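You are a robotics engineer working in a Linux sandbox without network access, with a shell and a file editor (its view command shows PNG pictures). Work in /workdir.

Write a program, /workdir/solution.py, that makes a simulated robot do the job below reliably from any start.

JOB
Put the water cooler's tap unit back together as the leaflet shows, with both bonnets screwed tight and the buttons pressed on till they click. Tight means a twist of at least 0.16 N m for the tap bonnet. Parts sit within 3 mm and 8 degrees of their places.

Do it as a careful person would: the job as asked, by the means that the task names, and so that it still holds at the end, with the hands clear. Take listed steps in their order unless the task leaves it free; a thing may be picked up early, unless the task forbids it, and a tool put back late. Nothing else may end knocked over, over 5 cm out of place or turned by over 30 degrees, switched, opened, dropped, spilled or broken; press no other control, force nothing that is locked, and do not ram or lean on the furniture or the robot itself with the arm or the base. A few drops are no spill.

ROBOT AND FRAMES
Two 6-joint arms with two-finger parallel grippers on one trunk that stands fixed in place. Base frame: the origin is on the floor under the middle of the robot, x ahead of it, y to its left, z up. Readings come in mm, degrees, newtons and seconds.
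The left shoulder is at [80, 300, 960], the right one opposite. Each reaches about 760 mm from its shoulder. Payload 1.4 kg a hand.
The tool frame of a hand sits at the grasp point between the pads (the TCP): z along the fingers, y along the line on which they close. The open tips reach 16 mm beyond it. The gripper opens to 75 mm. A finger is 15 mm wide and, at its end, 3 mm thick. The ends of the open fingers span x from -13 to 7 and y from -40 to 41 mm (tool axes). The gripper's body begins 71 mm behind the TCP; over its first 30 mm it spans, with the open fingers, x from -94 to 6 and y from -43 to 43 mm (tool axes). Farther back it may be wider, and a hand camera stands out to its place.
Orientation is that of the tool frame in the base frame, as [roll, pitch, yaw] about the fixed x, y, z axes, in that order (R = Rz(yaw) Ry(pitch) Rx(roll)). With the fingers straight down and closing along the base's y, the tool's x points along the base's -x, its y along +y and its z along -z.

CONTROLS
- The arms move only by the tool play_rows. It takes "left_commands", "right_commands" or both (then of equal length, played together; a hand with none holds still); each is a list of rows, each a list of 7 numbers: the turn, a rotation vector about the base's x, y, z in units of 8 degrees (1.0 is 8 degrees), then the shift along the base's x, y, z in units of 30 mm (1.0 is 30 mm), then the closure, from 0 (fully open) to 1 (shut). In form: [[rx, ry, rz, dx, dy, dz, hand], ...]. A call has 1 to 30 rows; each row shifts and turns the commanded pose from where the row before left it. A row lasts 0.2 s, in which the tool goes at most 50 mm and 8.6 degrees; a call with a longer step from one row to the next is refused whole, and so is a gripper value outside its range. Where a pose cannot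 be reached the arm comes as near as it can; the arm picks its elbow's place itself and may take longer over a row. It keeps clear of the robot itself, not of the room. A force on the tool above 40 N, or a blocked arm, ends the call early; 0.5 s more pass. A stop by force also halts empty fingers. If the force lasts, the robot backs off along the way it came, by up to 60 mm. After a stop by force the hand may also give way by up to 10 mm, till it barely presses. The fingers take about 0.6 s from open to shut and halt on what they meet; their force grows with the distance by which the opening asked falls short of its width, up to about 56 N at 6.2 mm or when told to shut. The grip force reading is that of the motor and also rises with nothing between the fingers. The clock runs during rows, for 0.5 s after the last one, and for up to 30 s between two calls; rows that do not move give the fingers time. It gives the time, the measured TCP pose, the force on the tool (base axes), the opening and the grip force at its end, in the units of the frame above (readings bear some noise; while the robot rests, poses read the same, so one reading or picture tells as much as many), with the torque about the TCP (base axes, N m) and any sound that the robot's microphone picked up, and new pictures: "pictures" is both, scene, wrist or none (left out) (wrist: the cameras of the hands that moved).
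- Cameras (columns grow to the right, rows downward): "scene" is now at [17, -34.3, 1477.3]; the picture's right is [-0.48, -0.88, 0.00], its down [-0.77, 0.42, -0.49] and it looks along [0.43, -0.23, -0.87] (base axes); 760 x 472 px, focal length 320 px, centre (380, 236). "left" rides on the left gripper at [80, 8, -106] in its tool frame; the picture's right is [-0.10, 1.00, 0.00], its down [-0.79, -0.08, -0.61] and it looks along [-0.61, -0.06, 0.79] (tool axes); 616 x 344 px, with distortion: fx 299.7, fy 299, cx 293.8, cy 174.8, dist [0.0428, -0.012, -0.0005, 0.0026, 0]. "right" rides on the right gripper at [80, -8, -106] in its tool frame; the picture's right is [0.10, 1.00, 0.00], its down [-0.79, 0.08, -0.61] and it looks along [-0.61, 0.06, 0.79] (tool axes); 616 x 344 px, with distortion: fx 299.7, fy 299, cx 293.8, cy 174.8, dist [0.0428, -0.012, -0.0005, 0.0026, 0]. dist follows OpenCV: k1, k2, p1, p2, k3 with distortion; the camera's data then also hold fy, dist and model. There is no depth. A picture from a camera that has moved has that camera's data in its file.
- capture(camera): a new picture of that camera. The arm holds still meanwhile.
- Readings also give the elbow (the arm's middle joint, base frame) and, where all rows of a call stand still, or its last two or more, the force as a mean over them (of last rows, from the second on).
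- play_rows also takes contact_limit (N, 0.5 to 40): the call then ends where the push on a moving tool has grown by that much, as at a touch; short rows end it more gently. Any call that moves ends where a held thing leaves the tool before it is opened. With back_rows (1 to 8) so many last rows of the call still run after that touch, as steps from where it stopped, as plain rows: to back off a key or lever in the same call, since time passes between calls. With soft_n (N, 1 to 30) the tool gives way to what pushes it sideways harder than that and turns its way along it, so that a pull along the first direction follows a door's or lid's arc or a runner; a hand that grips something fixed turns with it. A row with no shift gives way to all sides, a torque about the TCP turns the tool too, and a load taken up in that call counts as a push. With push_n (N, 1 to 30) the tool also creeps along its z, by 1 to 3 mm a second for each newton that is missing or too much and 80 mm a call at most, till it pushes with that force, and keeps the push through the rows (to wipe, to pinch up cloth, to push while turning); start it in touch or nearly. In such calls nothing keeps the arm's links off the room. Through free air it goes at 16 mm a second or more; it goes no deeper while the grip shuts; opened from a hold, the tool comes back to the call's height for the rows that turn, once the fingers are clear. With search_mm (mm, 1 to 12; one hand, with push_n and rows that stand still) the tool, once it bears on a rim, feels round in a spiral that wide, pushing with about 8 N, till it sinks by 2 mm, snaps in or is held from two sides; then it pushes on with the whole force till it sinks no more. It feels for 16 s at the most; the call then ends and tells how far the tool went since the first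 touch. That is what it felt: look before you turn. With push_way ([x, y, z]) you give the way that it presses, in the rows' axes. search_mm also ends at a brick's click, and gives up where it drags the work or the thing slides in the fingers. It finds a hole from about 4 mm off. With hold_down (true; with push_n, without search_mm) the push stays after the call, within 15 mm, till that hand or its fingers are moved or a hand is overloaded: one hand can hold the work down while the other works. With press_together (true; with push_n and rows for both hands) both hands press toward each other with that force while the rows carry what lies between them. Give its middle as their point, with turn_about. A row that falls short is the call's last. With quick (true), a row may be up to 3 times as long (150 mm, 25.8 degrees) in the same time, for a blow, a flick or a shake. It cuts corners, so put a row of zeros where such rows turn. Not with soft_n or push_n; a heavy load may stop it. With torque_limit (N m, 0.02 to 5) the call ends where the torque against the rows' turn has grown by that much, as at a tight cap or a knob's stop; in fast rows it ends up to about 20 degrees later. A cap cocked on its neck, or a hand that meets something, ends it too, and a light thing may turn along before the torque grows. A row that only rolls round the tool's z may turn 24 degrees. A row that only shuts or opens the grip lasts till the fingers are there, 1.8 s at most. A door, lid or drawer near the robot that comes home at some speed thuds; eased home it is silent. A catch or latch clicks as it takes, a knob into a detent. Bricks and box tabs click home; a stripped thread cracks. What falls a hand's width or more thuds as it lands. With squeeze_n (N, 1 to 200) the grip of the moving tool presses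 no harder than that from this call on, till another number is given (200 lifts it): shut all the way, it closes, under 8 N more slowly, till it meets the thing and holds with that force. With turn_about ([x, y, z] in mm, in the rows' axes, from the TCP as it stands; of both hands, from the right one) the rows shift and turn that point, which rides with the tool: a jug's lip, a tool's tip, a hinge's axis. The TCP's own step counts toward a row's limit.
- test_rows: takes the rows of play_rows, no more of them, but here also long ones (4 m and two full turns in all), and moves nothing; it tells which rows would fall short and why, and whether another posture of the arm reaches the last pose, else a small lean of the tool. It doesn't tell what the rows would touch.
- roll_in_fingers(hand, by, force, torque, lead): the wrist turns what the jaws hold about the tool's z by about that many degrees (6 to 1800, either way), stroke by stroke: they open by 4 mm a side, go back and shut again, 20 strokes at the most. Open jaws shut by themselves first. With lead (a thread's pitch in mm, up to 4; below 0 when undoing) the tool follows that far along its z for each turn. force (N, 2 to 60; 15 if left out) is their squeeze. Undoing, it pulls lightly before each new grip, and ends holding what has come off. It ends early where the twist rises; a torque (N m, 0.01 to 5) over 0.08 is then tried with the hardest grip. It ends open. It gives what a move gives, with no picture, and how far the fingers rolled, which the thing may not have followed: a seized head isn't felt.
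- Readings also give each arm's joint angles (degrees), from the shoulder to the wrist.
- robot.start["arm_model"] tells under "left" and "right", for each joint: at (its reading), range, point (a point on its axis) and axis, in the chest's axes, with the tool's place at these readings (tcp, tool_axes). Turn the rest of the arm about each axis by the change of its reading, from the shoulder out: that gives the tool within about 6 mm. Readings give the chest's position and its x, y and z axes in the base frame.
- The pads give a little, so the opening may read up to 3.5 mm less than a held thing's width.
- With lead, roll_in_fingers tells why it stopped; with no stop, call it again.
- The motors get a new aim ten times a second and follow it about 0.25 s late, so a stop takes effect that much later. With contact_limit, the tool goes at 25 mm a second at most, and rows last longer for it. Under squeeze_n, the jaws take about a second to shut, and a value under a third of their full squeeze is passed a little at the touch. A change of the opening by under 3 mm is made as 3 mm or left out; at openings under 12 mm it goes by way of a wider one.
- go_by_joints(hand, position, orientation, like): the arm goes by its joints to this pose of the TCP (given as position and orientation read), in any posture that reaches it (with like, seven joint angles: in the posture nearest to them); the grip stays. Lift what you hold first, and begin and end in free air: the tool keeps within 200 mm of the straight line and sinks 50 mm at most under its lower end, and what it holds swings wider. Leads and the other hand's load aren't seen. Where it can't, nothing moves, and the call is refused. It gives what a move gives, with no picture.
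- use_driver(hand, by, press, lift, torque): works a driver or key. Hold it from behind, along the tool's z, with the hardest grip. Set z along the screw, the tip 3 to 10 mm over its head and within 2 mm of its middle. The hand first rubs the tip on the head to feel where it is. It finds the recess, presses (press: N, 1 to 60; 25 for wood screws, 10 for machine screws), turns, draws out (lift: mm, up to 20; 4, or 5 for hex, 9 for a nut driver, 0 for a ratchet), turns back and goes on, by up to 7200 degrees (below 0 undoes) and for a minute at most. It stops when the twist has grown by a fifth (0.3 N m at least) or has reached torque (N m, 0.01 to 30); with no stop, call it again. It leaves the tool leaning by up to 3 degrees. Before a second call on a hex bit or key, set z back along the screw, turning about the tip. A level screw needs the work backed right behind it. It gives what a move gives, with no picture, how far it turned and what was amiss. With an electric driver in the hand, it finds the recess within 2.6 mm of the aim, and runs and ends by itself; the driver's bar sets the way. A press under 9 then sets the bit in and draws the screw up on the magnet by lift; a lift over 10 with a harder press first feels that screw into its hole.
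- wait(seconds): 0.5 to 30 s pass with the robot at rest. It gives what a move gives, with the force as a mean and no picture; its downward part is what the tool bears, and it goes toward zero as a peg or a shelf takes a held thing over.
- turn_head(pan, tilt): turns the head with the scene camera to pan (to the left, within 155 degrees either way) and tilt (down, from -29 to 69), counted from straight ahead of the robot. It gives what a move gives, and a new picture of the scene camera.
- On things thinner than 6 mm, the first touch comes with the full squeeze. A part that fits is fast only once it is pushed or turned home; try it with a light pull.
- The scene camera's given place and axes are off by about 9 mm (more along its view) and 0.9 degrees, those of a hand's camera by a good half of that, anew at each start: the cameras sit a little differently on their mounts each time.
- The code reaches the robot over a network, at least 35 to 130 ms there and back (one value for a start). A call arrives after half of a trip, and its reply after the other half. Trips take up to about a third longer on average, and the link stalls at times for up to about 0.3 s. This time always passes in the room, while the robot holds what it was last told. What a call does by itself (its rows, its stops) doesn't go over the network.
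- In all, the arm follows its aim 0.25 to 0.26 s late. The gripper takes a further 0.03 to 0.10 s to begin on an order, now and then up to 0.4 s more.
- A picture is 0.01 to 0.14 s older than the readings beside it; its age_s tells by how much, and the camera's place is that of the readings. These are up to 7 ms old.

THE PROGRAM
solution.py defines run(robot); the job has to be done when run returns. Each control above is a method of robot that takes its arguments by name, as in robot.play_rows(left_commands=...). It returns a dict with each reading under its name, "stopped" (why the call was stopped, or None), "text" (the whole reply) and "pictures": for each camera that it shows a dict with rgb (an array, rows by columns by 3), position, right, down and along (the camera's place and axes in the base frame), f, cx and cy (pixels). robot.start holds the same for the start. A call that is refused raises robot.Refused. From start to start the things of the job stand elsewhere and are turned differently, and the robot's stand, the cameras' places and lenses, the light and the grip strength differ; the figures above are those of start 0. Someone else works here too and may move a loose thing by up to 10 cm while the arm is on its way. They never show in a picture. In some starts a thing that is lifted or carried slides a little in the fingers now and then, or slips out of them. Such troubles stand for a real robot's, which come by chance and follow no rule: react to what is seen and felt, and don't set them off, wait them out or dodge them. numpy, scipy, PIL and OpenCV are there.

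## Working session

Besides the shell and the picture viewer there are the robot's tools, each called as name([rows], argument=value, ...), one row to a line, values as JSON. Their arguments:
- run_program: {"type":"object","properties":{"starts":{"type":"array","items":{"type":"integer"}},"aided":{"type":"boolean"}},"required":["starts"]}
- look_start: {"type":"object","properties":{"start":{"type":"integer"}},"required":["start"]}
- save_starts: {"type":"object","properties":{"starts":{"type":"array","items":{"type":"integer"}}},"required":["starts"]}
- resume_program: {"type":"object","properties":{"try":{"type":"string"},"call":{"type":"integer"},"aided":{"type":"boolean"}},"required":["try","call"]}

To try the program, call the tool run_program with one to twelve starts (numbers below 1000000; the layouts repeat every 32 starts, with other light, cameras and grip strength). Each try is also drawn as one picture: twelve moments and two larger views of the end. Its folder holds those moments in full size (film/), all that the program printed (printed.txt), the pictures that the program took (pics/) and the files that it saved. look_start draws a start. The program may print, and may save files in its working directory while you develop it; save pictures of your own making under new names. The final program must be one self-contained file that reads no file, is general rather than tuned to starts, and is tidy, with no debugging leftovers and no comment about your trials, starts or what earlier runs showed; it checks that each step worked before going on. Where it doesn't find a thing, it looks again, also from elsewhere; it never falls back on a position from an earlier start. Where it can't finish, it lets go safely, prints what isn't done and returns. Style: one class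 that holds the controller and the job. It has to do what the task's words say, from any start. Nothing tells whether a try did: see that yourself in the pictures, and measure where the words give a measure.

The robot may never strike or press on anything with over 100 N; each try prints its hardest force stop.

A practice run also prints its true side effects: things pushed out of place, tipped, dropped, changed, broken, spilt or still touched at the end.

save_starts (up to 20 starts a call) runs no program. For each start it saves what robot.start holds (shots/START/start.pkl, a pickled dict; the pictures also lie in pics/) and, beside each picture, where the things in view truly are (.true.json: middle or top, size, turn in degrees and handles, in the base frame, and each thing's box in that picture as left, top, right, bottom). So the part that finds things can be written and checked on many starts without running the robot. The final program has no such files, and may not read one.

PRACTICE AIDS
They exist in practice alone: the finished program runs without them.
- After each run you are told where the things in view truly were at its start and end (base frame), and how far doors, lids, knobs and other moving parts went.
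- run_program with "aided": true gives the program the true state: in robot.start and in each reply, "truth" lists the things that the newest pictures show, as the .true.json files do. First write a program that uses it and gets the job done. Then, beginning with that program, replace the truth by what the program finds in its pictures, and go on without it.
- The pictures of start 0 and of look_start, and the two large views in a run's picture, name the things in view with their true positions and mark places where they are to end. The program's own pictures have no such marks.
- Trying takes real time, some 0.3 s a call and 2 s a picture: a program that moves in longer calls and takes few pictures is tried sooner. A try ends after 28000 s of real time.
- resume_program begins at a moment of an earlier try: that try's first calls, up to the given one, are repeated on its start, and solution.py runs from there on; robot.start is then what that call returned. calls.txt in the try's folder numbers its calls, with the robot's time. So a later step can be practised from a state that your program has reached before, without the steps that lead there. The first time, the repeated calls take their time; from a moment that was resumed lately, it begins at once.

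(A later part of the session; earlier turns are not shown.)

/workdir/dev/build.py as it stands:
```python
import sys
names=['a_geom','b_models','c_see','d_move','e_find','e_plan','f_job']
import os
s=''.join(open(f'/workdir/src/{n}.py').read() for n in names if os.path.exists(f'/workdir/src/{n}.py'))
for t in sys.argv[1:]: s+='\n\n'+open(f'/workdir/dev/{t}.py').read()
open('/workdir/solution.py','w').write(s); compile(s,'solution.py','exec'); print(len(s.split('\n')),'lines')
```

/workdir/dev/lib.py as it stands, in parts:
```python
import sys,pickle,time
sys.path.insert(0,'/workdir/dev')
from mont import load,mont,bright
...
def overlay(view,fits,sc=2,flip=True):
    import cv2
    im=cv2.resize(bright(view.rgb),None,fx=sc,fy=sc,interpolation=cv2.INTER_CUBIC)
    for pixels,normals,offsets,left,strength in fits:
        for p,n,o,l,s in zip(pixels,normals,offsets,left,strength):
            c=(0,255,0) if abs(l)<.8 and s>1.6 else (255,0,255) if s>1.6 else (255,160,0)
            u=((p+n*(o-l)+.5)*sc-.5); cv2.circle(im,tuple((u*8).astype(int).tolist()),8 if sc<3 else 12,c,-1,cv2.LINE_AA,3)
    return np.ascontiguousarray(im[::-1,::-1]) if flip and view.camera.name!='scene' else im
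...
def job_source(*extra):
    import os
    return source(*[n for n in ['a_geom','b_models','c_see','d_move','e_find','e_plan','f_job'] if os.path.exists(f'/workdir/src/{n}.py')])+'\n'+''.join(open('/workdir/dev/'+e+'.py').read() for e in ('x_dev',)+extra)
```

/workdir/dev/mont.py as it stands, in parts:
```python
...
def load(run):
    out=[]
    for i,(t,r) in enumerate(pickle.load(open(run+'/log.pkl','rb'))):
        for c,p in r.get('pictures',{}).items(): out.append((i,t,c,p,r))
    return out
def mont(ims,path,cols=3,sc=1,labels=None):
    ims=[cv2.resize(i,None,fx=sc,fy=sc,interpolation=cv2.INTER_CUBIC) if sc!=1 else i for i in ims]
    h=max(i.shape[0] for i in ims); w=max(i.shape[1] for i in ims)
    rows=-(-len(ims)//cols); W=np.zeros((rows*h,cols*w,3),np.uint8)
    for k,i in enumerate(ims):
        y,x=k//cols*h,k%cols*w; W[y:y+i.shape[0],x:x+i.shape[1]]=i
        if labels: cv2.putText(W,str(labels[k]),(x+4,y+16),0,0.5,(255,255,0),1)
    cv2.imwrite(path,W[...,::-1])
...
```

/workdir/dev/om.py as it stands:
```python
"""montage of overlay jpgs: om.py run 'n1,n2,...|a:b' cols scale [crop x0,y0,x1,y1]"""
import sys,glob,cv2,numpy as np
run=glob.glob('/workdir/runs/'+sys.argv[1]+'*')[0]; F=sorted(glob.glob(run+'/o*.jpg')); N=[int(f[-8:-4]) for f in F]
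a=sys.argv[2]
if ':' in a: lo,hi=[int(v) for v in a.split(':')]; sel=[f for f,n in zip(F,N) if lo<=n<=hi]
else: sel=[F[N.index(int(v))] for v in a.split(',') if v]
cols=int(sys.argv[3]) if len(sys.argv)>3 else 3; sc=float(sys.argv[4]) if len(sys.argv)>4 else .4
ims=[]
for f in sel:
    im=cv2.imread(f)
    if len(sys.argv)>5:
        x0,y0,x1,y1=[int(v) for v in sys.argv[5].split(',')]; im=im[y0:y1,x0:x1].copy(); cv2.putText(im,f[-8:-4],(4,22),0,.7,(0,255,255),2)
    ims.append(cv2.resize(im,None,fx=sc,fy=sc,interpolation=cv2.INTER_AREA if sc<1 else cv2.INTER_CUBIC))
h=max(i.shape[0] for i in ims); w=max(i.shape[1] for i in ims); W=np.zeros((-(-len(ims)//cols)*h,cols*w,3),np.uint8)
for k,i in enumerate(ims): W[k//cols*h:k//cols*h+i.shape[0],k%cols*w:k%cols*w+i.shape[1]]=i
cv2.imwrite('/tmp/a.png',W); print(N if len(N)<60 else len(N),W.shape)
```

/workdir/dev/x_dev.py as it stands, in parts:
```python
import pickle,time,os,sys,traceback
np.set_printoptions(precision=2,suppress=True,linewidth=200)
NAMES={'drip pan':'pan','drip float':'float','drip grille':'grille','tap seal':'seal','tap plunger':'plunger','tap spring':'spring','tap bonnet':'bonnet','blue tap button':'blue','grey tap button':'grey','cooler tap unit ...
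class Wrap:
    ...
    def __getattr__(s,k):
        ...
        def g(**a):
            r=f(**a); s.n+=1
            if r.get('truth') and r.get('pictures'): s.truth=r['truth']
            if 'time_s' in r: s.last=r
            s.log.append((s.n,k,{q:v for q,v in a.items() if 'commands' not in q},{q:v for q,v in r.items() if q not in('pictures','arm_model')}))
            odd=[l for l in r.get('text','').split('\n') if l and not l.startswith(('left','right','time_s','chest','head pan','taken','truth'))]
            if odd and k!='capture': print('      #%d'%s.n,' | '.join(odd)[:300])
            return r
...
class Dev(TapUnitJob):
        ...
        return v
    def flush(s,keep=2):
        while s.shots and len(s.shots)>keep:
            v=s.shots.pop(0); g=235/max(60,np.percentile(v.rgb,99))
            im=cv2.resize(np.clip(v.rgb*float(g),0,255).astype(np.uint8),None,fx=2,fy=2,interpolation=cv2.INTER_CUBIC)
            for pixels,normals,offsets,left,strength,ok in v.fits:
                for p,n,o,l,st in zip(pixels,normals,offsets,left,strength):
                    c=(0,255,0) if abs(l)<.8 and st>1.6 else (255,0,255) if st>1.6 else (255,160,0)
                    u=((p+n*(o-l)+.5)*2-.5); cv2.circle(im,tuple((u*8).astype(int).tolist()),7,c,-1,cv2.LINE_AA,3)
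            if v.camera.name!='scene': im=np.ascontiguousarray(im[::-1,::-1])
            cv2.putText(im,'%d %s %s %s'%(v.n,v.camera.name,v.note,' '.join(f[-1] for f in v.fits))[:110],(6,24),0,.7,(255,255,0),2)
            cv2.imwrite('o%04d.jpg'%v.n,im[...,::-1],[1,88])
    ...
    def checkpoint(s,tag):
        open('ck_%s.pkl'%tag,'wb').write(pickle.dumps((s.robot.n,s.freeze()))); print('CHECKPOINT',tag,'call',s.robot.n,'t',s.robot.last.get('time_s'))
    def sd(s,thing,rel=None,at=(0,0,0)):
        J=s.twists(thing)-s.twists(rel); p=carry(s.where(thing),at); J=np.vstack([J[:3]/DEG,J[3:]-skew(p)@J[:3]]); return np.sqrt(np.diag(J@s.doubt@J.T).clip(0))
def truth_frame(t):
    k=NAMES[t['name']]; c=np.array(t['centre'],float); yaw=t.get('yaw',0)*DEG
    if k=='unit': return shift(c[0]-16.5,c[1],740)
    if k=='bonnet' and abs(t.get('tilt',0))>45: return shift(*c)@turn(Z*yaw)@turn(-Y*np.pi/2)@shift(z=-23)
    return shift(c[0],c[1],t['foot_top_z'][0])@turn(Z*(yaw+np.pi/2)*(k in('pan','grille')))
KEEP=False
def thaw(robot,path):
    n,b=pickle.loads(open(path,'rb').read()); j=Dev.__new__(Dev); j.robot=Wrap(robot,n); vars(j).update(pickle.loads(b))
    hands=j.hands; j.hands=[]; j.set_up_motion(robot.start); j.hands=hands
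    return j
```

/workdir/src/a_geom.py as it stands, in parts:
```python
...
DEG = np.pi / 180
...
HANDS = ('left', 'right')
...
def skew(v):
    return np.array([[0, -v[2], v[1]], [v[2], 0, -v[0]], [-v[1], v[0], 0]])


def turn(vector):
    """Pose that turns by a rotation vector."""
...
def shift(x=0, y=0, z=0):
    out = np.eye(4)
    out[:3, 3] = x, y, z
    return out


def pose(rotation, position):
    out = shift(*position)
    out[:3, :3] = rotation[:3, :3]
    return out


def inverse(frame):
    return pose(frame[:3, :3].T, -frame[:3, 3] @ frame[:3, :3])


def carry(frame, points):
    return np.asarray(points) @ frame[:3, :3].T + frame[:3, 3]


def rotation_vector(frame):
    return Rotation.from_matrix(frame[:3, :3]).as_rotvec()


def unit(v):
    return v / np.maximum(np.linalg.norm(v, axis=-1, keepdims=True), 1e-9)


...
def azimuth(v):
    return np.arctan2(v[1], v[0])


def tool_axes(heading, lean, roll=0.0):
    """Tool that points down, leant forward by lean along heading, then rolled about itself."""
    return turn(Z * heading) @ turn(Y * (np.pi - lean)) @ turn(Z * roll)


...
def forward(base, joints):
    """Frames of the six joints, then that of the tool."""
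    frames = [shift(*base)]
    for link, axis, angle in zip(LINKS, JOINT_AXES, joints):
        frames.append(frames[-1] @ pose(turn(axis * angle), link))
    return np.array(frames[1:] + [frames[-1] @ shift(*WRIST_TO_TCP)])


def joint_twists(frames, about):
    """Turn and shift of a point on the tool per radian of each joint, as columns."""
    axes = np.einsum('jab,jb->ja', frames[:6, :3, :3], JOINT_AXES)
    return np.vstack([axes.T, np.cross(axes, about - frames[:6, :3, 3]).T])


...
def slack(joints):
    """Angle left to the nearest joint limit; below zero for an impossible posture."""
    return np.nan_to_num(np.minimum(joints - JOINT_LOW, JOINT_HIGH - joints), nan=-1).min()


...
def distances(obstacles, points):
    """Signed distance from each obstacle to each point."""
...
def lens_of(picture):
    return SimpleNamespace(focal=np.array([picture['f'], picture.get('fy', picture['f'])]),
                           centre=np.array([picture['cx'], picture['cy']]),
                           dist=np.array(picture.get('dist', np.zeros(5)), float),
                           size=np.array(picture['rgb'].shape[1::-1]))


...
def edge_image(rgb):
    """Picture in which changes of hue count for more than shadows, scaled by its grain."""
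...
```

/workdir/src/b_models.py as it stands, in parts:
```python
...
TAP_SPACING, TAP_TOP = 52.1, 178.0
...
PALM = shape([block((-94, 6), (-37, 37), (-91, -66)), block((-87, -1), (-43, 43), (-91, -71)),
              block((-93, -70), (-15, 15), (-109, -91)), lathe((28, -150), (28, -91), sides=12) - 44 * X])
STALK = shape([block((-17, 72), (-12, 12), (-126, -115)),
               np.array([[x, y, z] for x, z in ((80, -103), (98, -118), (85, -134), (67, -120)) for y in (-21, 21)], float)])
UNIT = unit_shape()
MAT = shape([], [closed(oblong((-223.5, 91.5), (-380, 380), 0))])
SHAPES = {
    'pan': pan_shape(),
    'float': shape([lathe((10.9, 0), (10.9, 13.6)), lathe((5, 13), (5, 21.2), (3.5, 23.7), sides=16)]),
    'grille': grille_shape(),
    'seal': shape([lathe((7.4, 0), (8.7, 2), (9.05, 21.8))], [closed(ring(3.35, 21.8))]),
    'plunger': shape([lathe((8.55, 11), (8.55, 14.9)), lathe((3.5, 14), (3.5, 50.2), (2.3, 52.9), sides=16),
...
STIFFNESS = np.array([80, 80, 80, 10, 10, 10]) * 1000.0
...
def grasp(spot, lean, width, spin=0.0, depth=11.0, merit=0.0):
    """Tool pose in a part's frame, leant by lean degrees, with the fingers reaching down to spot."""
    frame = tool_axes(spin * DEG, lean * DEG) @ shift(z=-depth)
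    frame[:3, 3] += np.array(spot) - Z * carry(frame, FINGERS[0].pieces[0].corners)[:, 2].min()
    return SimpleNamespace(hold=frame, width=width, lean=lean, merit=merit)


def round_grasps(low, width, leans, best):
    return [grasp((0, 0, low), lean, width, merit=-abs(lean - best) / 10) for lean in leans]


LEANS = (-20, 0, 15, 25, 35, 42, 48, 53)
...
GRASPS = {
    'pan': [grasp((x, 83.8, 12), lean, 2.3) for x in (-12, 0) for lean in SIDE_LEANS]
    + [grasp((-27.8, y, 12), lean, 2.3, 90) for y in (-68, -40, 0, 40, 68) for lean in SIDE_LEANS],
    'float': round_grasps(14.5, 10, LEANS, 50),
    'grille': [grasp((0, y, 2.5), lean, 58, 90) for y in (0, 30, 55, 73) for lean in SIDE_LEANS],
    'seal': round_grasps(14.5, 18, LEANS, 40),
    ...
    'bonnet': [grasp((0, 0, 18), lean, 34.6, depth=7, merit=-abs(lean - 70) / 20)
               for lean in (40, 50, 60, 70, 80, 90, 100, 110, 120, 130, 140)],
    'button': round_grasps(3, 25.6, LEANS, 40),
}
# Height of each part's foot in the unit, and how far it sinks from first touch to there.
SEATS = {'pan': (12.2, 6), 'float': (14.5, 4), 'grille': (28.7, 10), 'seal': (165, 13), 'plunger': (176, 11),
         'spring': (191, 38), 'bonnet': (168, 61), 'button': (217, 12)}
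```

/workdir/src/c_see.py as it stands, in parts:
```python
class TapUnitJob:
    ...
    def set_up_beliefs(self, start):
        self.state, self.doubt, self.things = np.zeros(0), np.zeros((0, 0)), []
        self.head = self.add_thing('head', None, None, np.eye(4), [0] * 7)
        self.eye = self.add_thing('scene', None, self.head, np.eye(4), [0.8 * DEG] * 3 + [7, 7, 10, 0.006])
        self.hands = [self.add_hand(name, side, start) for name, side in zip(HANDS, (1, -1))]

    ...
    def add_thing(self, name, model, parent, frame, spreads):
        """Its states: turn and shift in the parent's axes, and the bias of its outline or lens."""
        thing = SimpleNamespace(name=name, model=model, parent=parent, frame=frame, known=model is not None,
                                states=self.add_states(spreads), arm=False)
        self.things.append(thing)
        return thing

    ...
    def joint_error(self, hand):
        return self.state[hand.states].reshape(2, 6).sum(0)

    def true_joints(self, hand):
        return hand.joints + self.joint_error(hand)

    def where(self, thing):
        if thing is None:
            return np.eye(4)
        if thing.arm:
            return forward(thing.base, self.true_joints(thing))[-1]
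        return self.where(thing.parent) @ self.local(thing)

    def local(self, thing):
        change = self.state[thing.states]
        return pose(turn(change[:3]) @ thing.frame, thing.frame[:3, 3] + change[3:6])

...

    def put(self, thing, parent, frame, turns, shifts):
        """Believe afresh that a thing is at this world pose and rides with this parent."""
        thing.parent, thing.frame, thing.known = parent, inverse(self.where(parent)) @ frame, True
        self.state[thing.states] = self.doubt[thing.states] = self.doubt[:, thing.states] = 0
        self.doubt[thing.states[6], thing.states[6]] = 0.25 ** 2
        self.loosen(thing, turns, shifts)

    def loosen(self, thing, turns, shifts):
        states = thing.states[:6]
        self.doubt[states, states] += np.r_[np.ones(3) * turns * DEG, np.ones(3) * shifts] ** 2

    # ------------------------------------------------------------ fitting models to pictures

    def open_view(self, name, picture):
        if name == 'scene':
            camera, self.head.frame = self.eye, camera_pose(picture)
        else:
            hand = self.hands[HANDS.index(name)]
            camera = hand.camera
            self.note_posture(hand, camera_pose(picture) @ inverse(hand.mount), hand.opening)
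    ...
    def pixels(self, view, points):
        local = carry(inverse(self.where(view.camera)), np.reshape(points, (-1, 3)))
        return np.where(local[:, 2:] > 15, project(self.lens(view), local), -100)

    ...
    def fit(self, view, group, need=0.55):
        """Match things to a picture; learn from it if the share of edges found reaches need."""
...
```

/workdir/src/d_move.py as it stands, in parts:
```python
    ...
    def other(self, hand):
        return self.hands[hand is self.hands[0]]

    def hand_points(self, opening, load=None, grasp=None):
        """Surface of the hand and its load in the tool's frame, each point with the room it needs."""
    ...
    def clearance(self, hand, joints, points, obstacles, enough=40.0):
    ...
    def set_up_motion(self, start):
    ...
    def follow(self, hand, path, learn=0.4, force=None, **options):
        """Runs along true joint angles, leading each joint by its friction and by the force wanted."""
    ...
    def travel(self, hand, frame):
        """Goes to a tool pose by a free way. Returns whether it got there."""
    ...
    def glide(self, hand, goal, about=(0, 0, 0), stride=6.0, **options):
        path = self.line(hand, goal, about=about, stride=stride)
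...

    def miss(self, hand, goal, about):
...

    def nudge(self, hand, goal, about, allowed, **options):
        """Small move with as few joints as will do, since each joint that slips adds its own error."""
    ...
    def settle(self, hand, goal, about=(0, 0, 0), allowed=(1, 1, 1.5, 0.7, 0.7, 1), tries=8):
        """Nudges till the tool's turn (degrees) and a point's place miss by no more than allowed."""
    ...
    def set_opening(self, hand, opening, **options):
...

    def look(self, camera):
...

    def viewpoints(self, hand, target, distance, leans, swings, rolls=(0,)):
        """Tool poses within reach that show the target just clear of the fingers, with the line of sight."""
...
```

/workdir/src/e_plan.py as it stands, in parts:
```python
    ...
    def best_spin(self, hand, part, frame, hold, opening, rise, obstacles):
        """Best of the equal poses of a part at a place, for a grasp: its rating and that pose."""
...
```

```bash
cd /workdir
python3 - <<'E'
s=open('src/c_see.py').read()
a=s.index("    def put(self"); b=s.index("    # ------------------------------------------------------------ fitting")
s=s[:a]+'''    def put(self, thing, parent, frame, turns, shifts, about=None):
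        """Believe afresh that a thing is at this world pose and rides with this parent."""
        thing.parent, thing.frame, thing.known = parent, inverse(self.where(parent)) @ frame, True
        self.state[thing.states] = self.doubt[thing.states] = self.doubt[:, thing.states] = 0
        self.doubt[thing.states[6], thing.states[6]] = 0.2 ** 2
        self.loosen(thing, turns, shifts, about)

    def loosen(self, thing, turns, shifts, about=None):
        """Adds doubt: turns in degrees about a point, and shifts, both in the parent's frame."""
        spread = np.eye(6)
        if about is not None:
            spread[3:, :3] = skew(about - self.local(thing)[:3, 3])
        spread = spread * np.r_[np.ones(3) * turns * DEG, np.ones(3) * shifts]
        self.doubt[np.ix_(thing.states[:6], thing.states[:6])] += spread @ spread.T

'''+s[b:]
open('src/c_see.py','w').write(s)
s=open('src/b_models.py').read()
s=s.replace("""    return SimpleNamespace(hold=frame, width=width, lean=lean, merit=merit)""","""    return SimpleNamespace(hold=frame, width=width, lean=lean, merit=merit)""")
s=s.replace("""               for lean in (40, 50, 60, 70, 80, 90, 100, 110, 120, 130, 140)],
    'button': round_grasps(3, 25.6, LEANS, 40),""","""               for lean in (*range(40, 141, 10), *range(-140, -39, 10))],
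    'button': round_grasps(3, 25.6, LEANS, 40) + round_grasps(7, 25.6, (56,), 20),""")
s+="""PAD = np.array([0, 0, 11.0])
TRAY_KINDS = ('pan', 'float', 'grille')
"""
open('src/b_models.py','w').write(s)
E
cat >> src/e_plan.py <<'E'

    def seat(self, kind, side):
        """A part's final pose in the unit's frame."""
        return shift(0, side * TAP_SPACING, SEATS[kind][0])

    def open_width(self, grasp, gap):
        return min(grasp.width + 2 * gap, 75)

    def ways_to_take(self, part, frame):
        """Rating and spun pose by hand and grasp, for a part that lies at frame."""
        ways = {}
        for hand in self.hands:
            obstacles = self.obstacles(hand, [part])
            for number, grasp in enumerate(GRASPS[part.kind]):
                best = self.best_spin(hand, part, frame, grasp.hold, self.open_width(grasp, 5), 15, obstacles)
                if best:
                    ways[hand.name, number] = best
        return ways

    def ways_to_seat(self, part, side):
        """The same for its seat. What goes under the taps may be brought with its far side raised."""
        ways, home = {}, self.where(self.unit) @ self.seat(part.kind, side)
        edge, rise = part.model.corners[:, 0].max(), SEATS[part.kind][1] + 5
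        for hand in self.hands:
            obstacles = self.obstacles(hand, [part])
            for tilt in (0, 6, 12, 18, 25) if part.kind in TRAY_KINDS else (0,):
                frame = home @ shift(-edge) @ turn(-Y * tilt * DEG) @ shift(edge)
                for number, grasp in enumerate(GRASPS[part.kind]):
                    best = self.best_spin(hand, part, frame, grasp.hold, self.open_width(grasp, 3), rise, obstacles)
                    if best and best[0] - tilt / 4 > ways.get((hand.name, number), (-99,))[0]:
                        ways[hand.name, number] = best[0] - tilt / 4, best[1]
        return ways

    def best_move(self, part, sources, targets):
        """The carry that suits both ends best, or None."""
        moves = []
        for name, number in sources.keys() & targets.keys():
            (first, source), (last, target) = sources[name, number], targets[name, number]
            grasp = GRASPS[part.kind][number]
            moves.append(SimpleNamespace(
                part=part, hand=self.hands[HANDS.index(name)], grasp=grasp, target=target,
                spin=inverse(self.where(part)) @ source,
                rating=min(first, last) + 0.2 * (first + last) + grasp.merit))
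        return max(moves, key=lambda move: move.rating, default=None)
E
cat > src/f_job.py <<'E'

    # ------------------------------------------------------------ looking

    def park(self, hand):
        frame = pose(tool_axes(hand.side * 40 * DEG, 10 * DEG), [280, hand.side * 480, 1040])
        return np.abs(self.miss(hand, frame, PAD)[3:]).max() < 25 or self.travel(hand, frame)

    def assembly(self):
        return [self.unit] + [part for part in self.parts if part.parent is self.unit]

    def study(self, hand, *groups):
        """Takes a picture, finds the camera's place by the unit and mat, then fits each group."""
        view = self.look(hand.camera)
        if hand.opening > 4 and not hand.held:
            self.fit(view, hand.fingers)
        self.fit(view, [self.unit, self.mat], 0.45)
        return [self.fit(view, group, 0.45) or 0 for group in groups]

    def observe(self, hand, target, across):
        """Brings a hand's camera to where it sees the target, as squarely to across as it can."""
        obstacles, points, options = self.obstacles(hand), self.hand_points(hand.opening), []
        for distance in (220, 290, 370):
            for frame, joints, ray in self.viewpoints(hand, target, distance, range(0, 61, 12), range(-60, 61, 15)):
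                if slack(joints - self.joint_error(hand)) > 3 * DEG:
                    options.append(((1 - (ray @ across) ** 2) * np.hypot(*ray[:2]) ** 0.5 / distance ** 0.7, frame, joints))
        for _, frame, joints in sorted(options, key=lambda option: -option[0]):
            eye = (frame @ self.local(hand.camera))[:3, 3]
            sight = np.linspace(eye, target, 60)[:-8]
            if (distances(obstacles, sight).min() > 4 and self.clearance(hand, joints, points, obstacles) > 30
                    and self.travel(hand, frame)):
                return True
        return False

    # ------------------------------------------------------------ handling

    def way_out(self, frame):
        return unit(Z - frame[:3, 2])

    def take(self, move):
        """Picks up a part. Returns whether the hand holds it as planned."""
        hand, part, grasp = move.hand, move.part, move.grasp

        def goal(distance):
            frame = self.where(part) @ move.spin @ grasp.hold
            return shift(*distance * self.way_out(frame)) @ frame

        self.set_opening(hand, min(grasp.width + 30, 75))
        if not self.travel(hand, goal(75)):
            return False
        self.loosen(part, 0, (2, 2, 0))
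        print('   seen', self.study(hand, [part]))
        self.glide(hand, goal(30))
        print('   seen', self.study(hand, [part]))
        self.set_opening(hand, self.open_width(grasp, 5))
        self.glide(hand, goal(8))
        print('   seen', self.study(hand, [part]))
        self.settle(hand, goal(0), PAD, (1.5, 1.5, 1.5, 0.8, 0.8, 0.8), 5)
        print('   miss', self.miss(hand, goal(0), PAD) * [57, 57, 57, 1, 1, 1])
        self.set_opening(hand, 0, squeeze_n=SQUEEZE[part.kind])
        self.set_opening(hand, 0)
        print('   grip', hand.opening, self.reply[hand.name + '_finger_force'])
        off = inverse(self.where(hand)) @ goal(0)
        settled = pose(turn(Y * rotation_vector(off)[1]), carry(off, PAD) * [1, 0, 1]) @ shift(*-PAD)
        self.put(part, hand, self.where(hand) @ settled @ inverse(grasp.hold), (0.7, 1.5, 0.7), (0.6, 0.25, 0.6), PAD)
        hand.held = part
        self.glide(hand, shift(z=45) @ self.where(hand))
        print('   held', self.study(hand, [part]), hand.opening, rotation_vector(self.local(part) @ grasp.hold) / DEG, carry(self.local(part) @ grasp.hold, PAD) - PAD)
        return True

    def tool_for(self, hand, frame):
        return frame @ inverse(self.local(hand.held))

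    def press(self, hand, force, point, **options):
        """Pushes down at a point of the tool by bending the soft joints, then lets up."""
        joints = self.true_joints(hand)
        frames = forward(hand.base, joints)
        bend = joint_twists(frames, carry(frames[-1], point))[3:].T @ force / STIFFNESS
        return self.follow(hand, [joints] * 8, learn=0, force=bend, **options)
E
cat >> src/b_models.py <<'E'
SQUEEZE = {'pan': 200, 'float': 20, 'grille': 200, 'seal': 20, 'plunger': 25, 'spring': 12, 'bonnet': 200, 'button': 200}
E
cat >> dev/x_dev.py <<'E'
def aided_setup(robot):
    j=Dev(); j.robot=Wrap(robot); j.set_up_beliefs(robot.start); j.set_up_motion(robot.start); j.parts=[]
    T={t['name']:t for t in robot.start['truth']}; g=T['drip grille']['centre']; O=shift(g[0]+175-16.5,g[1]+105,740)
    j.unit=j.add_thing('unit',UNIT,None,O,[0,0,1*DEG,3,3,0,0]); j.mat=j.add_thing('mat',MAT,None,O,[0,0,.05*DEG,1,1,0,0])
    for h in j.hands: j.park(h)
    r=j.robot.turn_head(pan=0,tilt=58); v=j.open_view('scene',r['pictures']['scene']); print('scene',j.fit(v,[j.unit,j.mat]))
    for t in j.robot.truth:
        k=NAMES.get(t['name'],'unit')
        if k=='unit': continue
        kind='button' if k in('blue','grey') else k
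        p=j.add_thing(k,SHAPES[kind],None,truth_frame(t),[0,0,1*DEG*(k in('pan','grille','bonnet')),1,1,0,.2]); p.kind=kind; j.parts.append(p)
    for h in j.hands:
        for lean,sw,d in((0,0,380),(35,-20,330),(35,25,330),(55,0,230)):
            for f,q,ray in j.viewpoints(h,carry(O,[0,0,100]),d,[lean],[sw]):
                if j.clearance(h,q,j.hand_points(75),j.obstacles(h))>25 and j.travel(h,f): j.study(h,*[[p] for p in j.parts])
        j.park(h); print(h.name,'joint err',j.joint_error(h)/DEG,'mount',j.state[h.camera.states]*[57,57,57,1,1,1,100],'sd',j.sd(h,j.unit))
    print('unit',j.where(j.unit)[:3,3]-O[:3,3],[p.name for p in j.parts])
    return j
def show(j,h,tag,goal=None,about=PAD):
    r=j.reply; print('   ',tag,'' if goal is None else j.miss(h,goal,about)*[57.3,57.3,57.3,1,1,1],'F',np.array(r[h.name+'_force']),'T',np.array(r[h.name+'_torque']),'op',r[h.name+'_opening'],r[h.name+'_finger_force'])
def in_unit(j,p):
    F=inverse(j.where(j.unit))@j.where(p); return 'in unit',F[:3,3],'axis',F[:2,2]/DEG,'yaw %.1f'%(azimuth(F[:3,0])/DEG),'sd',j.sd(p,j.unit)
E
cat > dev/x_e1.py <<'E'
KEEP=True
def run(robot):
    j=aided_setup(robot); j.checkpoint('setup')
    try:
        for kind in ('seal',):
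            side=1; part=max([p for p in j.parts if p.kind==kind],key=lambda p:j.where(p)[1,3]); j.note=kind
            m=j.best_move(part,j.ways_to_take(part,j.where(part)),j.ways_to_seat(part,side)); h=m.hand; o=j.other(h); print(kind,h.name,m.grasp.lean)
            j.take(m); j.checkpoint('took')
            rel=inverse(j.where(j.unit))@m.target; depth=SEATS[kind][1]
            G=lambda z: j.tool_for(h,j.where(j.unit)@shift(z=z)@rel); foot=lambda: j.local(part)[:3,3]
            j.travel(h,G(depth+30)); print(j.study(h,[part]),*in_unit(j,part))
            j.glide(h,G(depth+8))
            print('observer',j.observe(o,carry(j.where(j.unit)@rel,[0,0,depth]),unit(carry(j.where(h),PAD)-j.where(h.camera)[:3,3])))
            print(j.study(h,[part]),*in_unit(j,part)); print(j.study(o,[part]+h.fingers),*in_unit(j,part))
            j.settle(h,G(depth+3),foot(),(1.5,1.5,5,.4,.4,1.2)); show(j,h,'above',G(depth+3),foot())
            print(j.study(h,[part]),*in_unit(j,part)); print(j.study(o,[part]+h.fingers),*in_unit(j,part))
            j.settle(h,G(depth+3),foot(),(1.5,1.5,5,.4,.4,1.2)); show(j,h,'above',G(depth+3),foot()); j.checkpoint('above')
            for z in (depth-3,depth-8,0,-3):
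                j.nudge(h,G(z),foot(),(2,2,5,.5,.5,1),learn=0); show(j,h,'z%d'%z,G(z),foot())
            print(j.study(o,[part]+h.fingers),*in_unit(j,part))
            for f in (5,10,15,20):
                j.press(h,-Z*f,foot()); show(j,h,'press%d'%f,G(0),foot())
            j.follow(h,[j.true_joints(h)]*3,learn=0); show(j,h,'rest',G(0),foot())
            j.set_opening(h,m.grasp.width+10); j.put(part,j.unit,j.where(part),1,(.5,.5,3)); h.held=None
            j.glide(h,shift(*40*j.way_out(j.where(h)))@j.where(h))
            print(j.study(h,[part]),*in_unit(j,part)); print(j.study(o,[part]),*in_unit(j,part)); j.checkpoint('seal')
    except Exception: traceback.print_exc(file=sys.stdout)
    j.flush(0)
E
python3 dev/build.py x_dev x_e1
```

```text
1193 lines
```

run_program(starts=[8], aided=true)

```text
start 8: the program ran to its end; ended at 120 s after 68 calls; force stops 0; side effects: none; picture: runs/011_start8/film.png
truly, at the start (base frame, mm): tap seal middle [574.0, 257.0, 751.0], turned -32.0 degrees; tap plunger middle [389.0, 208.0, 766.0], turned -66.0 degrees; tap spring middle [399.0, 27.0, 748.0], turned 65.0 degrees; tap seal middle [337.0, -266.0, 751.0], turned -172.0 degrees; tap plunger middle [397.0, -194.0, 766.0], turned -122.0 degrees; tap spring middle [435.0, 110.0, 748.0], turned 180.0 degrees; drip pan middle [301.0, 89.0, 752.0], turned -91.0 degrees; drip float middle [402.0, -333.0, 752.0], turned 91.0 degrees; drip grille middle [335.0, -125.0, 755.0], turned -90.0 degrees; tap bonnet middle [348.0, 306.0, 757.0], turned -101.0 degrees; blue tap button middle [501.0, 251.0, 748.0], turned 72.0 degrees; tap bonnet middle [480.0, -240.0, 757.0], turned -137.0 degrees; grey tap button middle [408.0, -121.0, 748.0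], turned 159.0 degrees; cooler tap unit middle [510.0, -20.0, 829.0], turned -90.0 degrees; yellow plug middle [339.0, 477.0, 745.0], turned -90.0 degrees; tap unit leaflet middle [690.0, -16.0, 973.0], turned -90.0 degrees
truly, at the end (base frame, mm): tap seal middle [494.0, 32.0, 917.0], turned -67.0 degrees; tap plunger middle [389.0, 208.0, 766.0], turned -66.0 degrees; tap seal middle [337.0, -266.0, 751.0], turned -172.0 degrees; tap plunger middle [397.0, -194.0, 766.0], turned -122.0 degrees; drip pan middle [301.0, 89.0, 752.0], turned -91.0 degrees; drip float middle [402.0, -333.0, 752.0], turned 91.0 degrees; drip grille middle [335.0, -125.0, 755.0], turned -90.0 degrees; tap bonnet middle [348.0, 306.0, 757.0], turned -101.0 degrees; blue tap button middle [501.0, 251.0, 748.0], turned 72.0 degrees; tap bonnet middle [480.0, -240.0, 757.0], turned -137.0 degrees; grey tap button middle [408.0, -121.0, 748.0], turned 159.0 degrees; cooler tap unit middle [510.0, -20.0, 829.0], turned -90.0 degrees; tap unit leaflet middle [690.0, -16.0, 973.0], turned -90.0 degrees; cup tube middle [358.0, -515.0, 805.0], turned -90.0 degrees; cup tube middle [502.0, -515.0, 805.0], turned -90.0 degrees
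64(0.6103896103896104)] 15.5 [-0.07  1.57  0.03] [ 2.21 -0.09 -0.39]
CHECKPOINT took call 35 t 76.3
[np.float64(0.64)] in unit [  2.57  55.95 205.15] axis [ 0.01 -1.12] yaw -29.3 sd [0.46 0.5  0.7  0.51 0.33 0.23]
observer True
[np.float64(0.6266666666666667)] in unit [  3.64  50.36 193.21] axis [-0.61  0.01] yaw -30.2 sd [0.42 0.44 0.7  0.47 0.31 0.19]
[np.float64(0.8243243243243243)] in unit [  2.89  50.86 193.5 ] axis [-0.71  0.06] yaw -30.2 sd [0.41 0.42 0.7  0.23 0.18 0.12]
    above [-0.49 -0.92 -0.42 -0.01  0.08  0.32] F [ 1.4  0.4 -0.3] T [ 0.   -0.04  0.01] op 15.5 16.8
[np.float64(0.6538461538461539)] in unit [  0.92  51.12 180.8 ] axis [ 1.12 -0.67] yaw -29.7 sd [0.37 0.37 0.7  0.26 0.19 0.13]
[np.float64(0.726027397260274)] in unit [  0.92  51.14 180.81] axis [ 1.07 -0.66] yaw -29.7 sd [0.37 0.36 0.7  0.19 0.14 0.1 ]
    above [-0.89 -0.47  0.54 -0.48  0.56  0.77] F [-0.1  0.2  0.3] T [-0.01  0.01 -0.02] op 15.5 16.4
CHECKPOINT above call 54 t 100.6
    z10 [-1.15 -0.78  0.77 -0.15 -0.58 -0.84] F [-1.3  0.9  0.2] T [ 0.01 -0.01 -0.04] op 15.5 16.6
    z5 [-0.53 -0.08  0.41 -0.73  0.31 -5.27] F [0.1 0.3 4.8] T [ 0.05  0.06 -0.03] op 15.5 16.7
    z0 [-0.58 -0.17  0.41 -1.16 -0.32 -9.37] F [-1.6  1.   2.1] T [0.   0.03 0.02] op 15.5 16.5
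    z-3 [ -0.34  -0.42  -0.05  -0.55   0.59 -11.88] F [-3.2  1.9  4.3] T [0.03 0.03 0.  ] op 15.5 16.6
[np.float64(0.6507936507936508)] in unit [  1.72  51.07 175.4 ] axis [ 0.1 -0.2] yaw -30.0 sd [0.41 0.38 0.73 0.61 0.86 0.35]
    press5 [-0.79 -1.05  0.05  1.9  -0.4  -2.14] F [ 0.3 -0.3  2.2] T [-0.03  0.   -0.01] op 15.5 16.4
    press10 [-1.05 -1.48  0.05  3.1  -1.98  1.5 ] F [ 1.4 -1.1  6.8] T [-0.06 -0.04 -0.03] op 15.5 16.6
    press15 [-1.49 -2.04  0.09  4.98 -3.45  6.13] F [ 1.4 -1.3 11.9] T [-0.04 -0.07  0.02] op 15.5 16.3
      #63 stops so far: 1 | stopped in row 11 (left hand): the arm was blocked; the commanded pose is now the measured one
    press20 [-0.71 -0.53 -0.05  0.19 -0.97  1.41] F [-1.9  0.5  3.2] T [ 0.   -0.1   0.04] op 15.5 16.4
      #64 stops so far: 1
    rest [-0.71 -0.54  0.05  0.49 -0.56  1.21] F [0.4 0.3 0.8] T [-0.03 -0.02  0.01] op 15.5 16.4
      #65 stops so far: 1
      #66 stops so far: 1
[np.float64(0.7222222222222222)] in unit [ -3.84  54.23 167.69] axis [ 1.94 -0.38] yaw -30.3 sd [0.69 0.66 1.   0.46 0.35 0.27]
[np.float64(0.13043478260869565)] in unit [ -3.84  54.23 167.69] axis [ 1.94 -0.38] yaw -30.3 sd [0.69 0.66 1.   0.46 0.35 0.27]
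CHECKPOINT seal call 68 t 119.4
```

```bash
cd /workdir; rm -f /tmp/a.png; head -20 runs/011_start8/printed.txt | sed 's/np.float64//g' | cut -c1-200; python3 dev/om.py 011 24:70 4 0.62 330,170,930,688
```

```text
scene 0.8812154696132597
left joint err [ 0.08  0.8  -0.5   1.47 -1.68 -1.64] mount [ 0.17 -0.1   0.44 -1.17 -2.7   2.3   0.09] sd [0.36 0.36 0.36 1.58 1.41 0.93]
right joint err [-0.52 -0.06  0.33  0.56 -0.59 -1.74] mount [-0.65  0.22 -0.49 -6.44 -1.06  3.26  0.13] sd [0.36 0.36 0.36 1.46 1.36 0.92]
unit [-0.37 -0.09  0.  ] ['seal', 'plunger', 'spring', 'seal', 'plunger', 'spring', 'pan', 'float', 'grille', 'bonnet', 'blue', 'bonnet', 'grey']
CHECKPOINT setup call 18 t 54.4
seal left 42
   seen [(0.8813559322033898)]
   seen [(0.8488372093023255)]
   seen [(0.8709677419354839)]
   miss [-0.6   0.52  0.16  0.21  0.42 -0.16]
   grip 15.5 16.6
   held [(0.6103896103896104)] 15.5 [-0.07  1.57  0.03] [ 2.21 -0.09 -0.39]
CHECKPOINT took call 35 t 76.3
[(0.64)] in unit [  2.57  55.95 205.15] axis [ 0.01 -1.12] yaw -29.3 sd [0.46 0.5  0.7  0.51 0.33 0.23]
observer True
[(0.6266666666666667)] in unit [  3.64  50.36 193.21] axis [-0.61  0.01] yaw -30.2 sd [0.42 0.44 0.7  0.47 0.31 0.19]
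[(0.8243243243243243)] in unit [  2.89  50.86 193.5 ] axis [-0.71  0.06] yaw -30.2 sd [0.41 0.42 0.7  0.23 0.18 0.12]
    above [-0.49 -0.92 -0.42 -0.01  0.08  0.32] F [ 1.4  0.4 -0.3] T [ 0.   -0.04  0.01] op 15.5 16.8
[(0.6538461538461539)] in unit [  0.92  51.12 180.8 ] axis [ 1.12 -0.67] yaw -29.7 sd [0.37 0.37 0.7  0.26 0.19 0.13]
[(0.726027397260274)] in unit [  0.92  51.14 180.81] axis [ 1.07 -0.66] yaw -29.7 sd [0.37 0.36 0.7  0.19 0.14 0.1 ]
[3, 5, 7, 9, 13, 15, 17, 21, 23, 26, 35, 37, 40, 41, 45, 46, 59, 67, 68] (963, 1488, 3)
```

View /tmp/a.png

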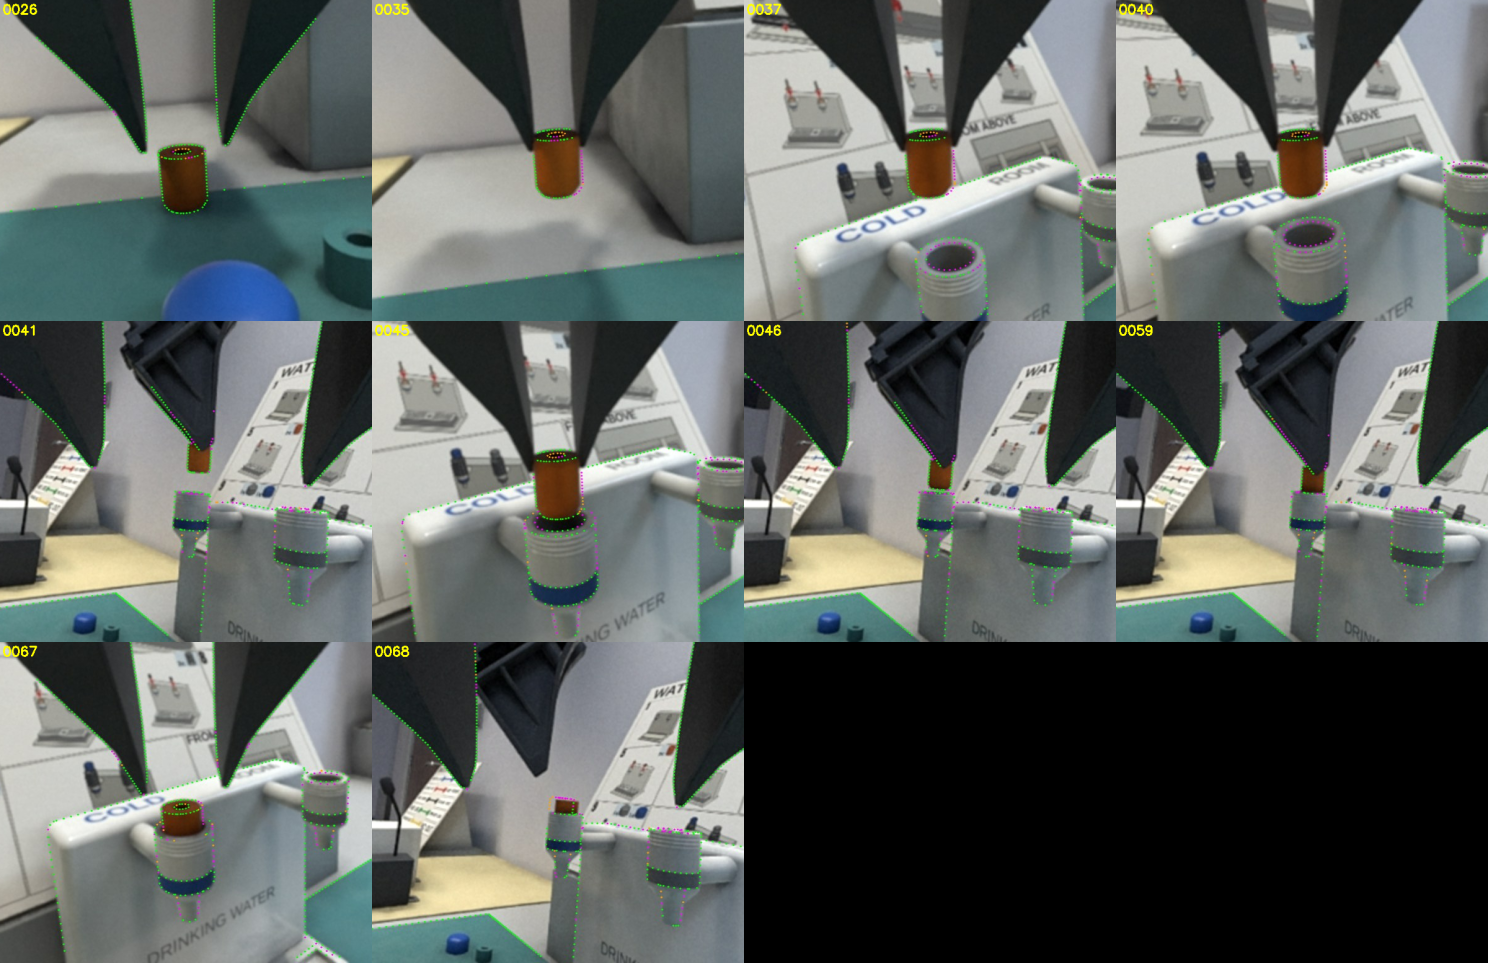

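```bash
cd /workdir; cat >> dev/x_dev.py <<'E'
def replay(run,n):
    import glob
    d=pickle.load(open(glob.glob('/workdir/runs/%s*/v%04d.pkl'%(run,n))[0],'rb')); j=Dev.__new__(Dev); vars(j).update(pickle.loads(d['job']))
    for t in j.things:
        if t.name=='body' and t.model.corners[:,0].max()>50: t.model=STALK
    if d['name']!='scene': cam=j.hands[HANDS.index(d['name'])].camera
    else: cam=j.eye
    pic=d['picture']; v=SimpleNamespace(camera=cam,rgb=pic['rgb'],given=lens_of(pic),image=edge_image(pic['rgb']),maps={},fits=[])
    return j,v,d
E
cat > /tmp/g.py <<'E'
import sys; sys.path.insert(0,'/workdir/dev')
from lib import *
exec(job_source())
j,v,d=replay('011',67); p=j.parts[0]
print(*in_unit(j,p)); print(j.fit(v,v.camera.parent.fingers),j.fit(v,[j.unit,j.mat])); print(*in_unit(j,p)); print(j.fit(v,[p]));print(*in_unit(j,p), j.state[p.states])
ims=[]
for n in (26,40,45,67):
    j,v,d=replay('011',n); h=v.camera.parent; j.fit(v,[j.unit,j.mat]); j.fit(v,[j.parts[0]],.4)
    c=j.pixels(v,carry(j.where(j.parts[0]),[0,0,-5]))[0].astype(int)
    im=overlay(v,[f[:5] for f in v.fits],6,False)[(c[1]-60)*6:(c[1]+55)*6,(c[0]-40)*6:(c[0]+40)*6][::-1,::-1]; ims.append(im)
mont(ims,'/tmp/a.png',4,.8)
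E
rm -f /tmp/a.png; python3 /tmp/g.py
```

```text
in unit [ -4.26  53.62 161.58] axis [ 1.45 -0.94] yaw -30.3 sd [1.  1.  1.  0.5 0.5 3. ]
0.9216589861751152 0.8158730158730159
in unit [ -4.26  53.62 161.58] axis [ 1.45 -0.94] yaw -30.3 sd [1.  1.  1.  0.5 0.5 3. ]
0.7222222222222222
in unit [ -3.84  54.23 167.69] axis [ 1.94 -0.38] yaw -30.3 sd [0.69 0.66 1.   0.46 0.35 0.27] [-0.01  0.01  0.    0.42  0.61  6.11  0.06]
```

View /tmp/a.png

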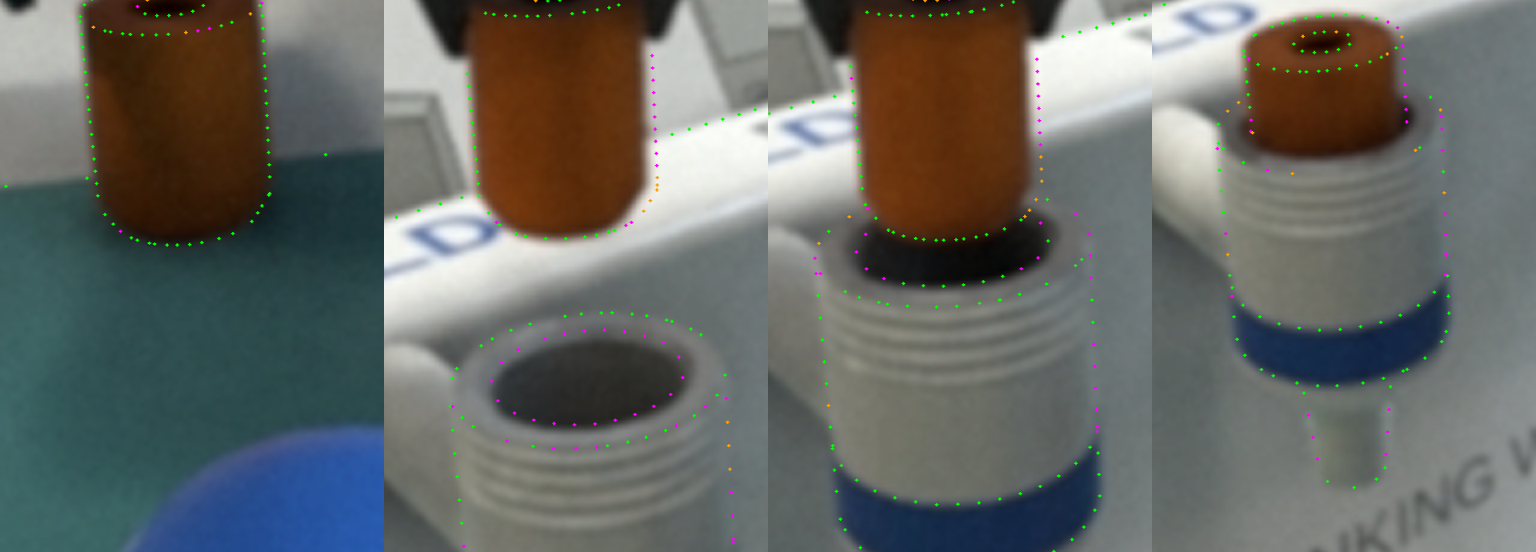

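```bash
cd /workdir; python3 - <<'E'
s=open('dev/x_dev.py').read()
a=s.index("def thaw("); b=s.index("def aided_setup")
s=s[:a]+'''def remodel(j):
    for t in j.things:
        if t.name=='body': t.model=STALK if t.model.corners[:,0].max()>50 else PALM
        elif t.name=='unit': t.model=UNIT
        elif hasattr(t,'kind'): t.model=SHAPES[t.kind]
def thaw(robot,run,tag):
    import glob
    n,b=pickle.loads(open(glob.glob('/workdir/runs/%s*/ck_%s.pkl'%(run,tag))[0],'rb').read()); j=Dev.__new__(Dev); j.robot=Wrap(robot,n); vars(j).update(pickle.loads(b))
    hands=j.hands; j.hands=[]; j.set_up_motion(robot.start); j.hands=hands; remodel(j)
    return j
'''+s[b:]
s=s.replace("""    for t in j.things:
        if t.name=='body' and t.model.corners[:,0].max()>50: t.model=STALK
""","    remodel(j)\n")
s=s.replace("np.set_printoptions(precision=2,suppress=True,linewidth=200)","np.set_printoptions(precision=2,suppress=True,linewidth=200,legacy='1.25')")
s=s.replace("'taken','truth'))","'taken','truth','stops so far'))")
s=s.replace("    def flush(s,keep=2):\n","    def flush(s,keep=2):\n        if not keep: pickle.dump(s.robot.log,open('log.pkl','wb'))\n")
s+='''
def fetch(j,kind,side,part=None):
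    for h in j.hands: j.park(h)
    loose=[p for p in j.parts if p.kind==kind and p.parent is None and (kind!='button' or (p.name=='blue')==(side>0))]; j.note=kind
    ms=[j.best_move(p,j.ways_to_take(p,j.where(p)),j.ways_to_seat(p,side)) for p in loose]
    m=max([m for m in ms if m],key=lambda m:m.rating); print(kind,m.hand.name,m.grasp.lean,'rating %.1f'%m.rating)
    m.rel=inverse(j.where(j.unit))@m.target; m.side=side; j.take(m); j.move=m; return m
def both(j,m,tag=''):
    print('   own ',tag,np.array(j.study(m.hand,[m.part])),*in_unit(j,m.part)); print('   obs ',tag,np.array(j.study(j.other(m.hand),[m.part])),*in_unit(j,m.part))
def goal_of(j,m,z): return j.tool_for(m.hand,j.where(j.unit)@shift(z=z)@m.rel)
def hover(j,m,allowed=(1.5,1.5,5,.4,.4,1.2)):
    h=m.hand; part=m.part; depth=SEATS[part.kind][1]; foot=lambda: j.local(part)[:3,3]
    print('   travel',j.travel(h,goal_of(j,m,depth+30))); j.study(h,[part]); j.glide(h,goal_of(j,m,depth+8))
    print('   observer',j.observe(j.other(h),carry(j.where(j.unit)@m.rel,[0,0,depth]),unit(carry(j.where(h),PAD)-j.where(h.camera)[:3,3])))
    for k in range(2):
        both(j,m); j.settle(h,goal_of(j,m,depth+3),foot(),allowed); show(j,h,'above',goal_of(j,m,depth+3),foot())
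def down(j,m,zs,allowed=(2,2,5,.5,.5,1)):
    for z in zs:
        foot=j.local(m.part)[:3,3]; j.nudge(m.hand,goal_of(j,m,z),foot,allowed,learn=0); show(j,m.hand,'z%d'%z,goal_of(j,m,z),foot)
def let_go(j,m,gap=5,dz=3):
    h=m.hand; part=m.part; before=j.where(h); spun=inverse(j.where(j.unit))@j.where(part)
    j.put(part,j.unit,j.where(j.unit)@j.seat(part.kind,m.side)@turn(Z*np.round(azimuth(spun[:3,0])/np.pi)*np.pi),(1.5,1.5,.5),(.5,.5,dz)); h.held=None
    j.set_opening(h,j.open_width(m.grasp,gap)); show(j,h,'opened',before)
    j.glide(h,shift(*45*j.way_out(j.where(h)))@j.where(h)); both(j,m,'done')
'''
open('dev/x_dev.py','w').write(s)
E
cat > dev/x_e1.py <<'E'
KEEP=True
def run(robot):
    j=thaw(robot,'011','seal')
    try:
        j.put(j.parts[0],j.unit,j.where(j.unit)@j.seat('seal',1),.5,(.3,.3,.5))
        m=fetch(j,'plunger',1); hover(j,m); down(j,m,(8,3,0,-2))
        for f in (4,8): j.press(m.hand,-Z*f,j.local(m.part)[:3,3]); show(j,m.hand,'press%d'%f,goal_of(j,m,0),j.local(m.part)[:3,3])
        j.follow(m.hand,[j.true_joints(m.hand)]*3,learn=0); show(j,m.hand,'rest',goal_of(j,m,0),j.local(m.part)[:3,3])
        let_go(j,m); j.checkpoint('plunger')
        m=fetch(j,'spring',1); hover(j,m); down(j,m,(32,22,12,4,1)); let_go(j,m); j.checkpoint('spring')
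        m=fetch(j,'bonnet',1); j.checkpoint('took'); hover(j,m); down(j,m,(50,40,30,22,15)); both(j,m); j.checkpoint('bonnet')
    except Exception: traceback.print_exc(file=sys.stdout)
    j.flush(0)
E
sed -i "s/'seal': (165, 13), 'plunger': (176, 11)/'seal': (166, 12), 'plunger': (177, 11)/; s/'spring': (191, 38), 'bonnet': (168, 61), 'button': (217, 12)/'spring': (192, 38), 'bonnet': (168, 62), 'button': (218, 12)/" src/b_models.py; python3 dev/build.py x_dev x_e1
```

```text
1217 lines
```

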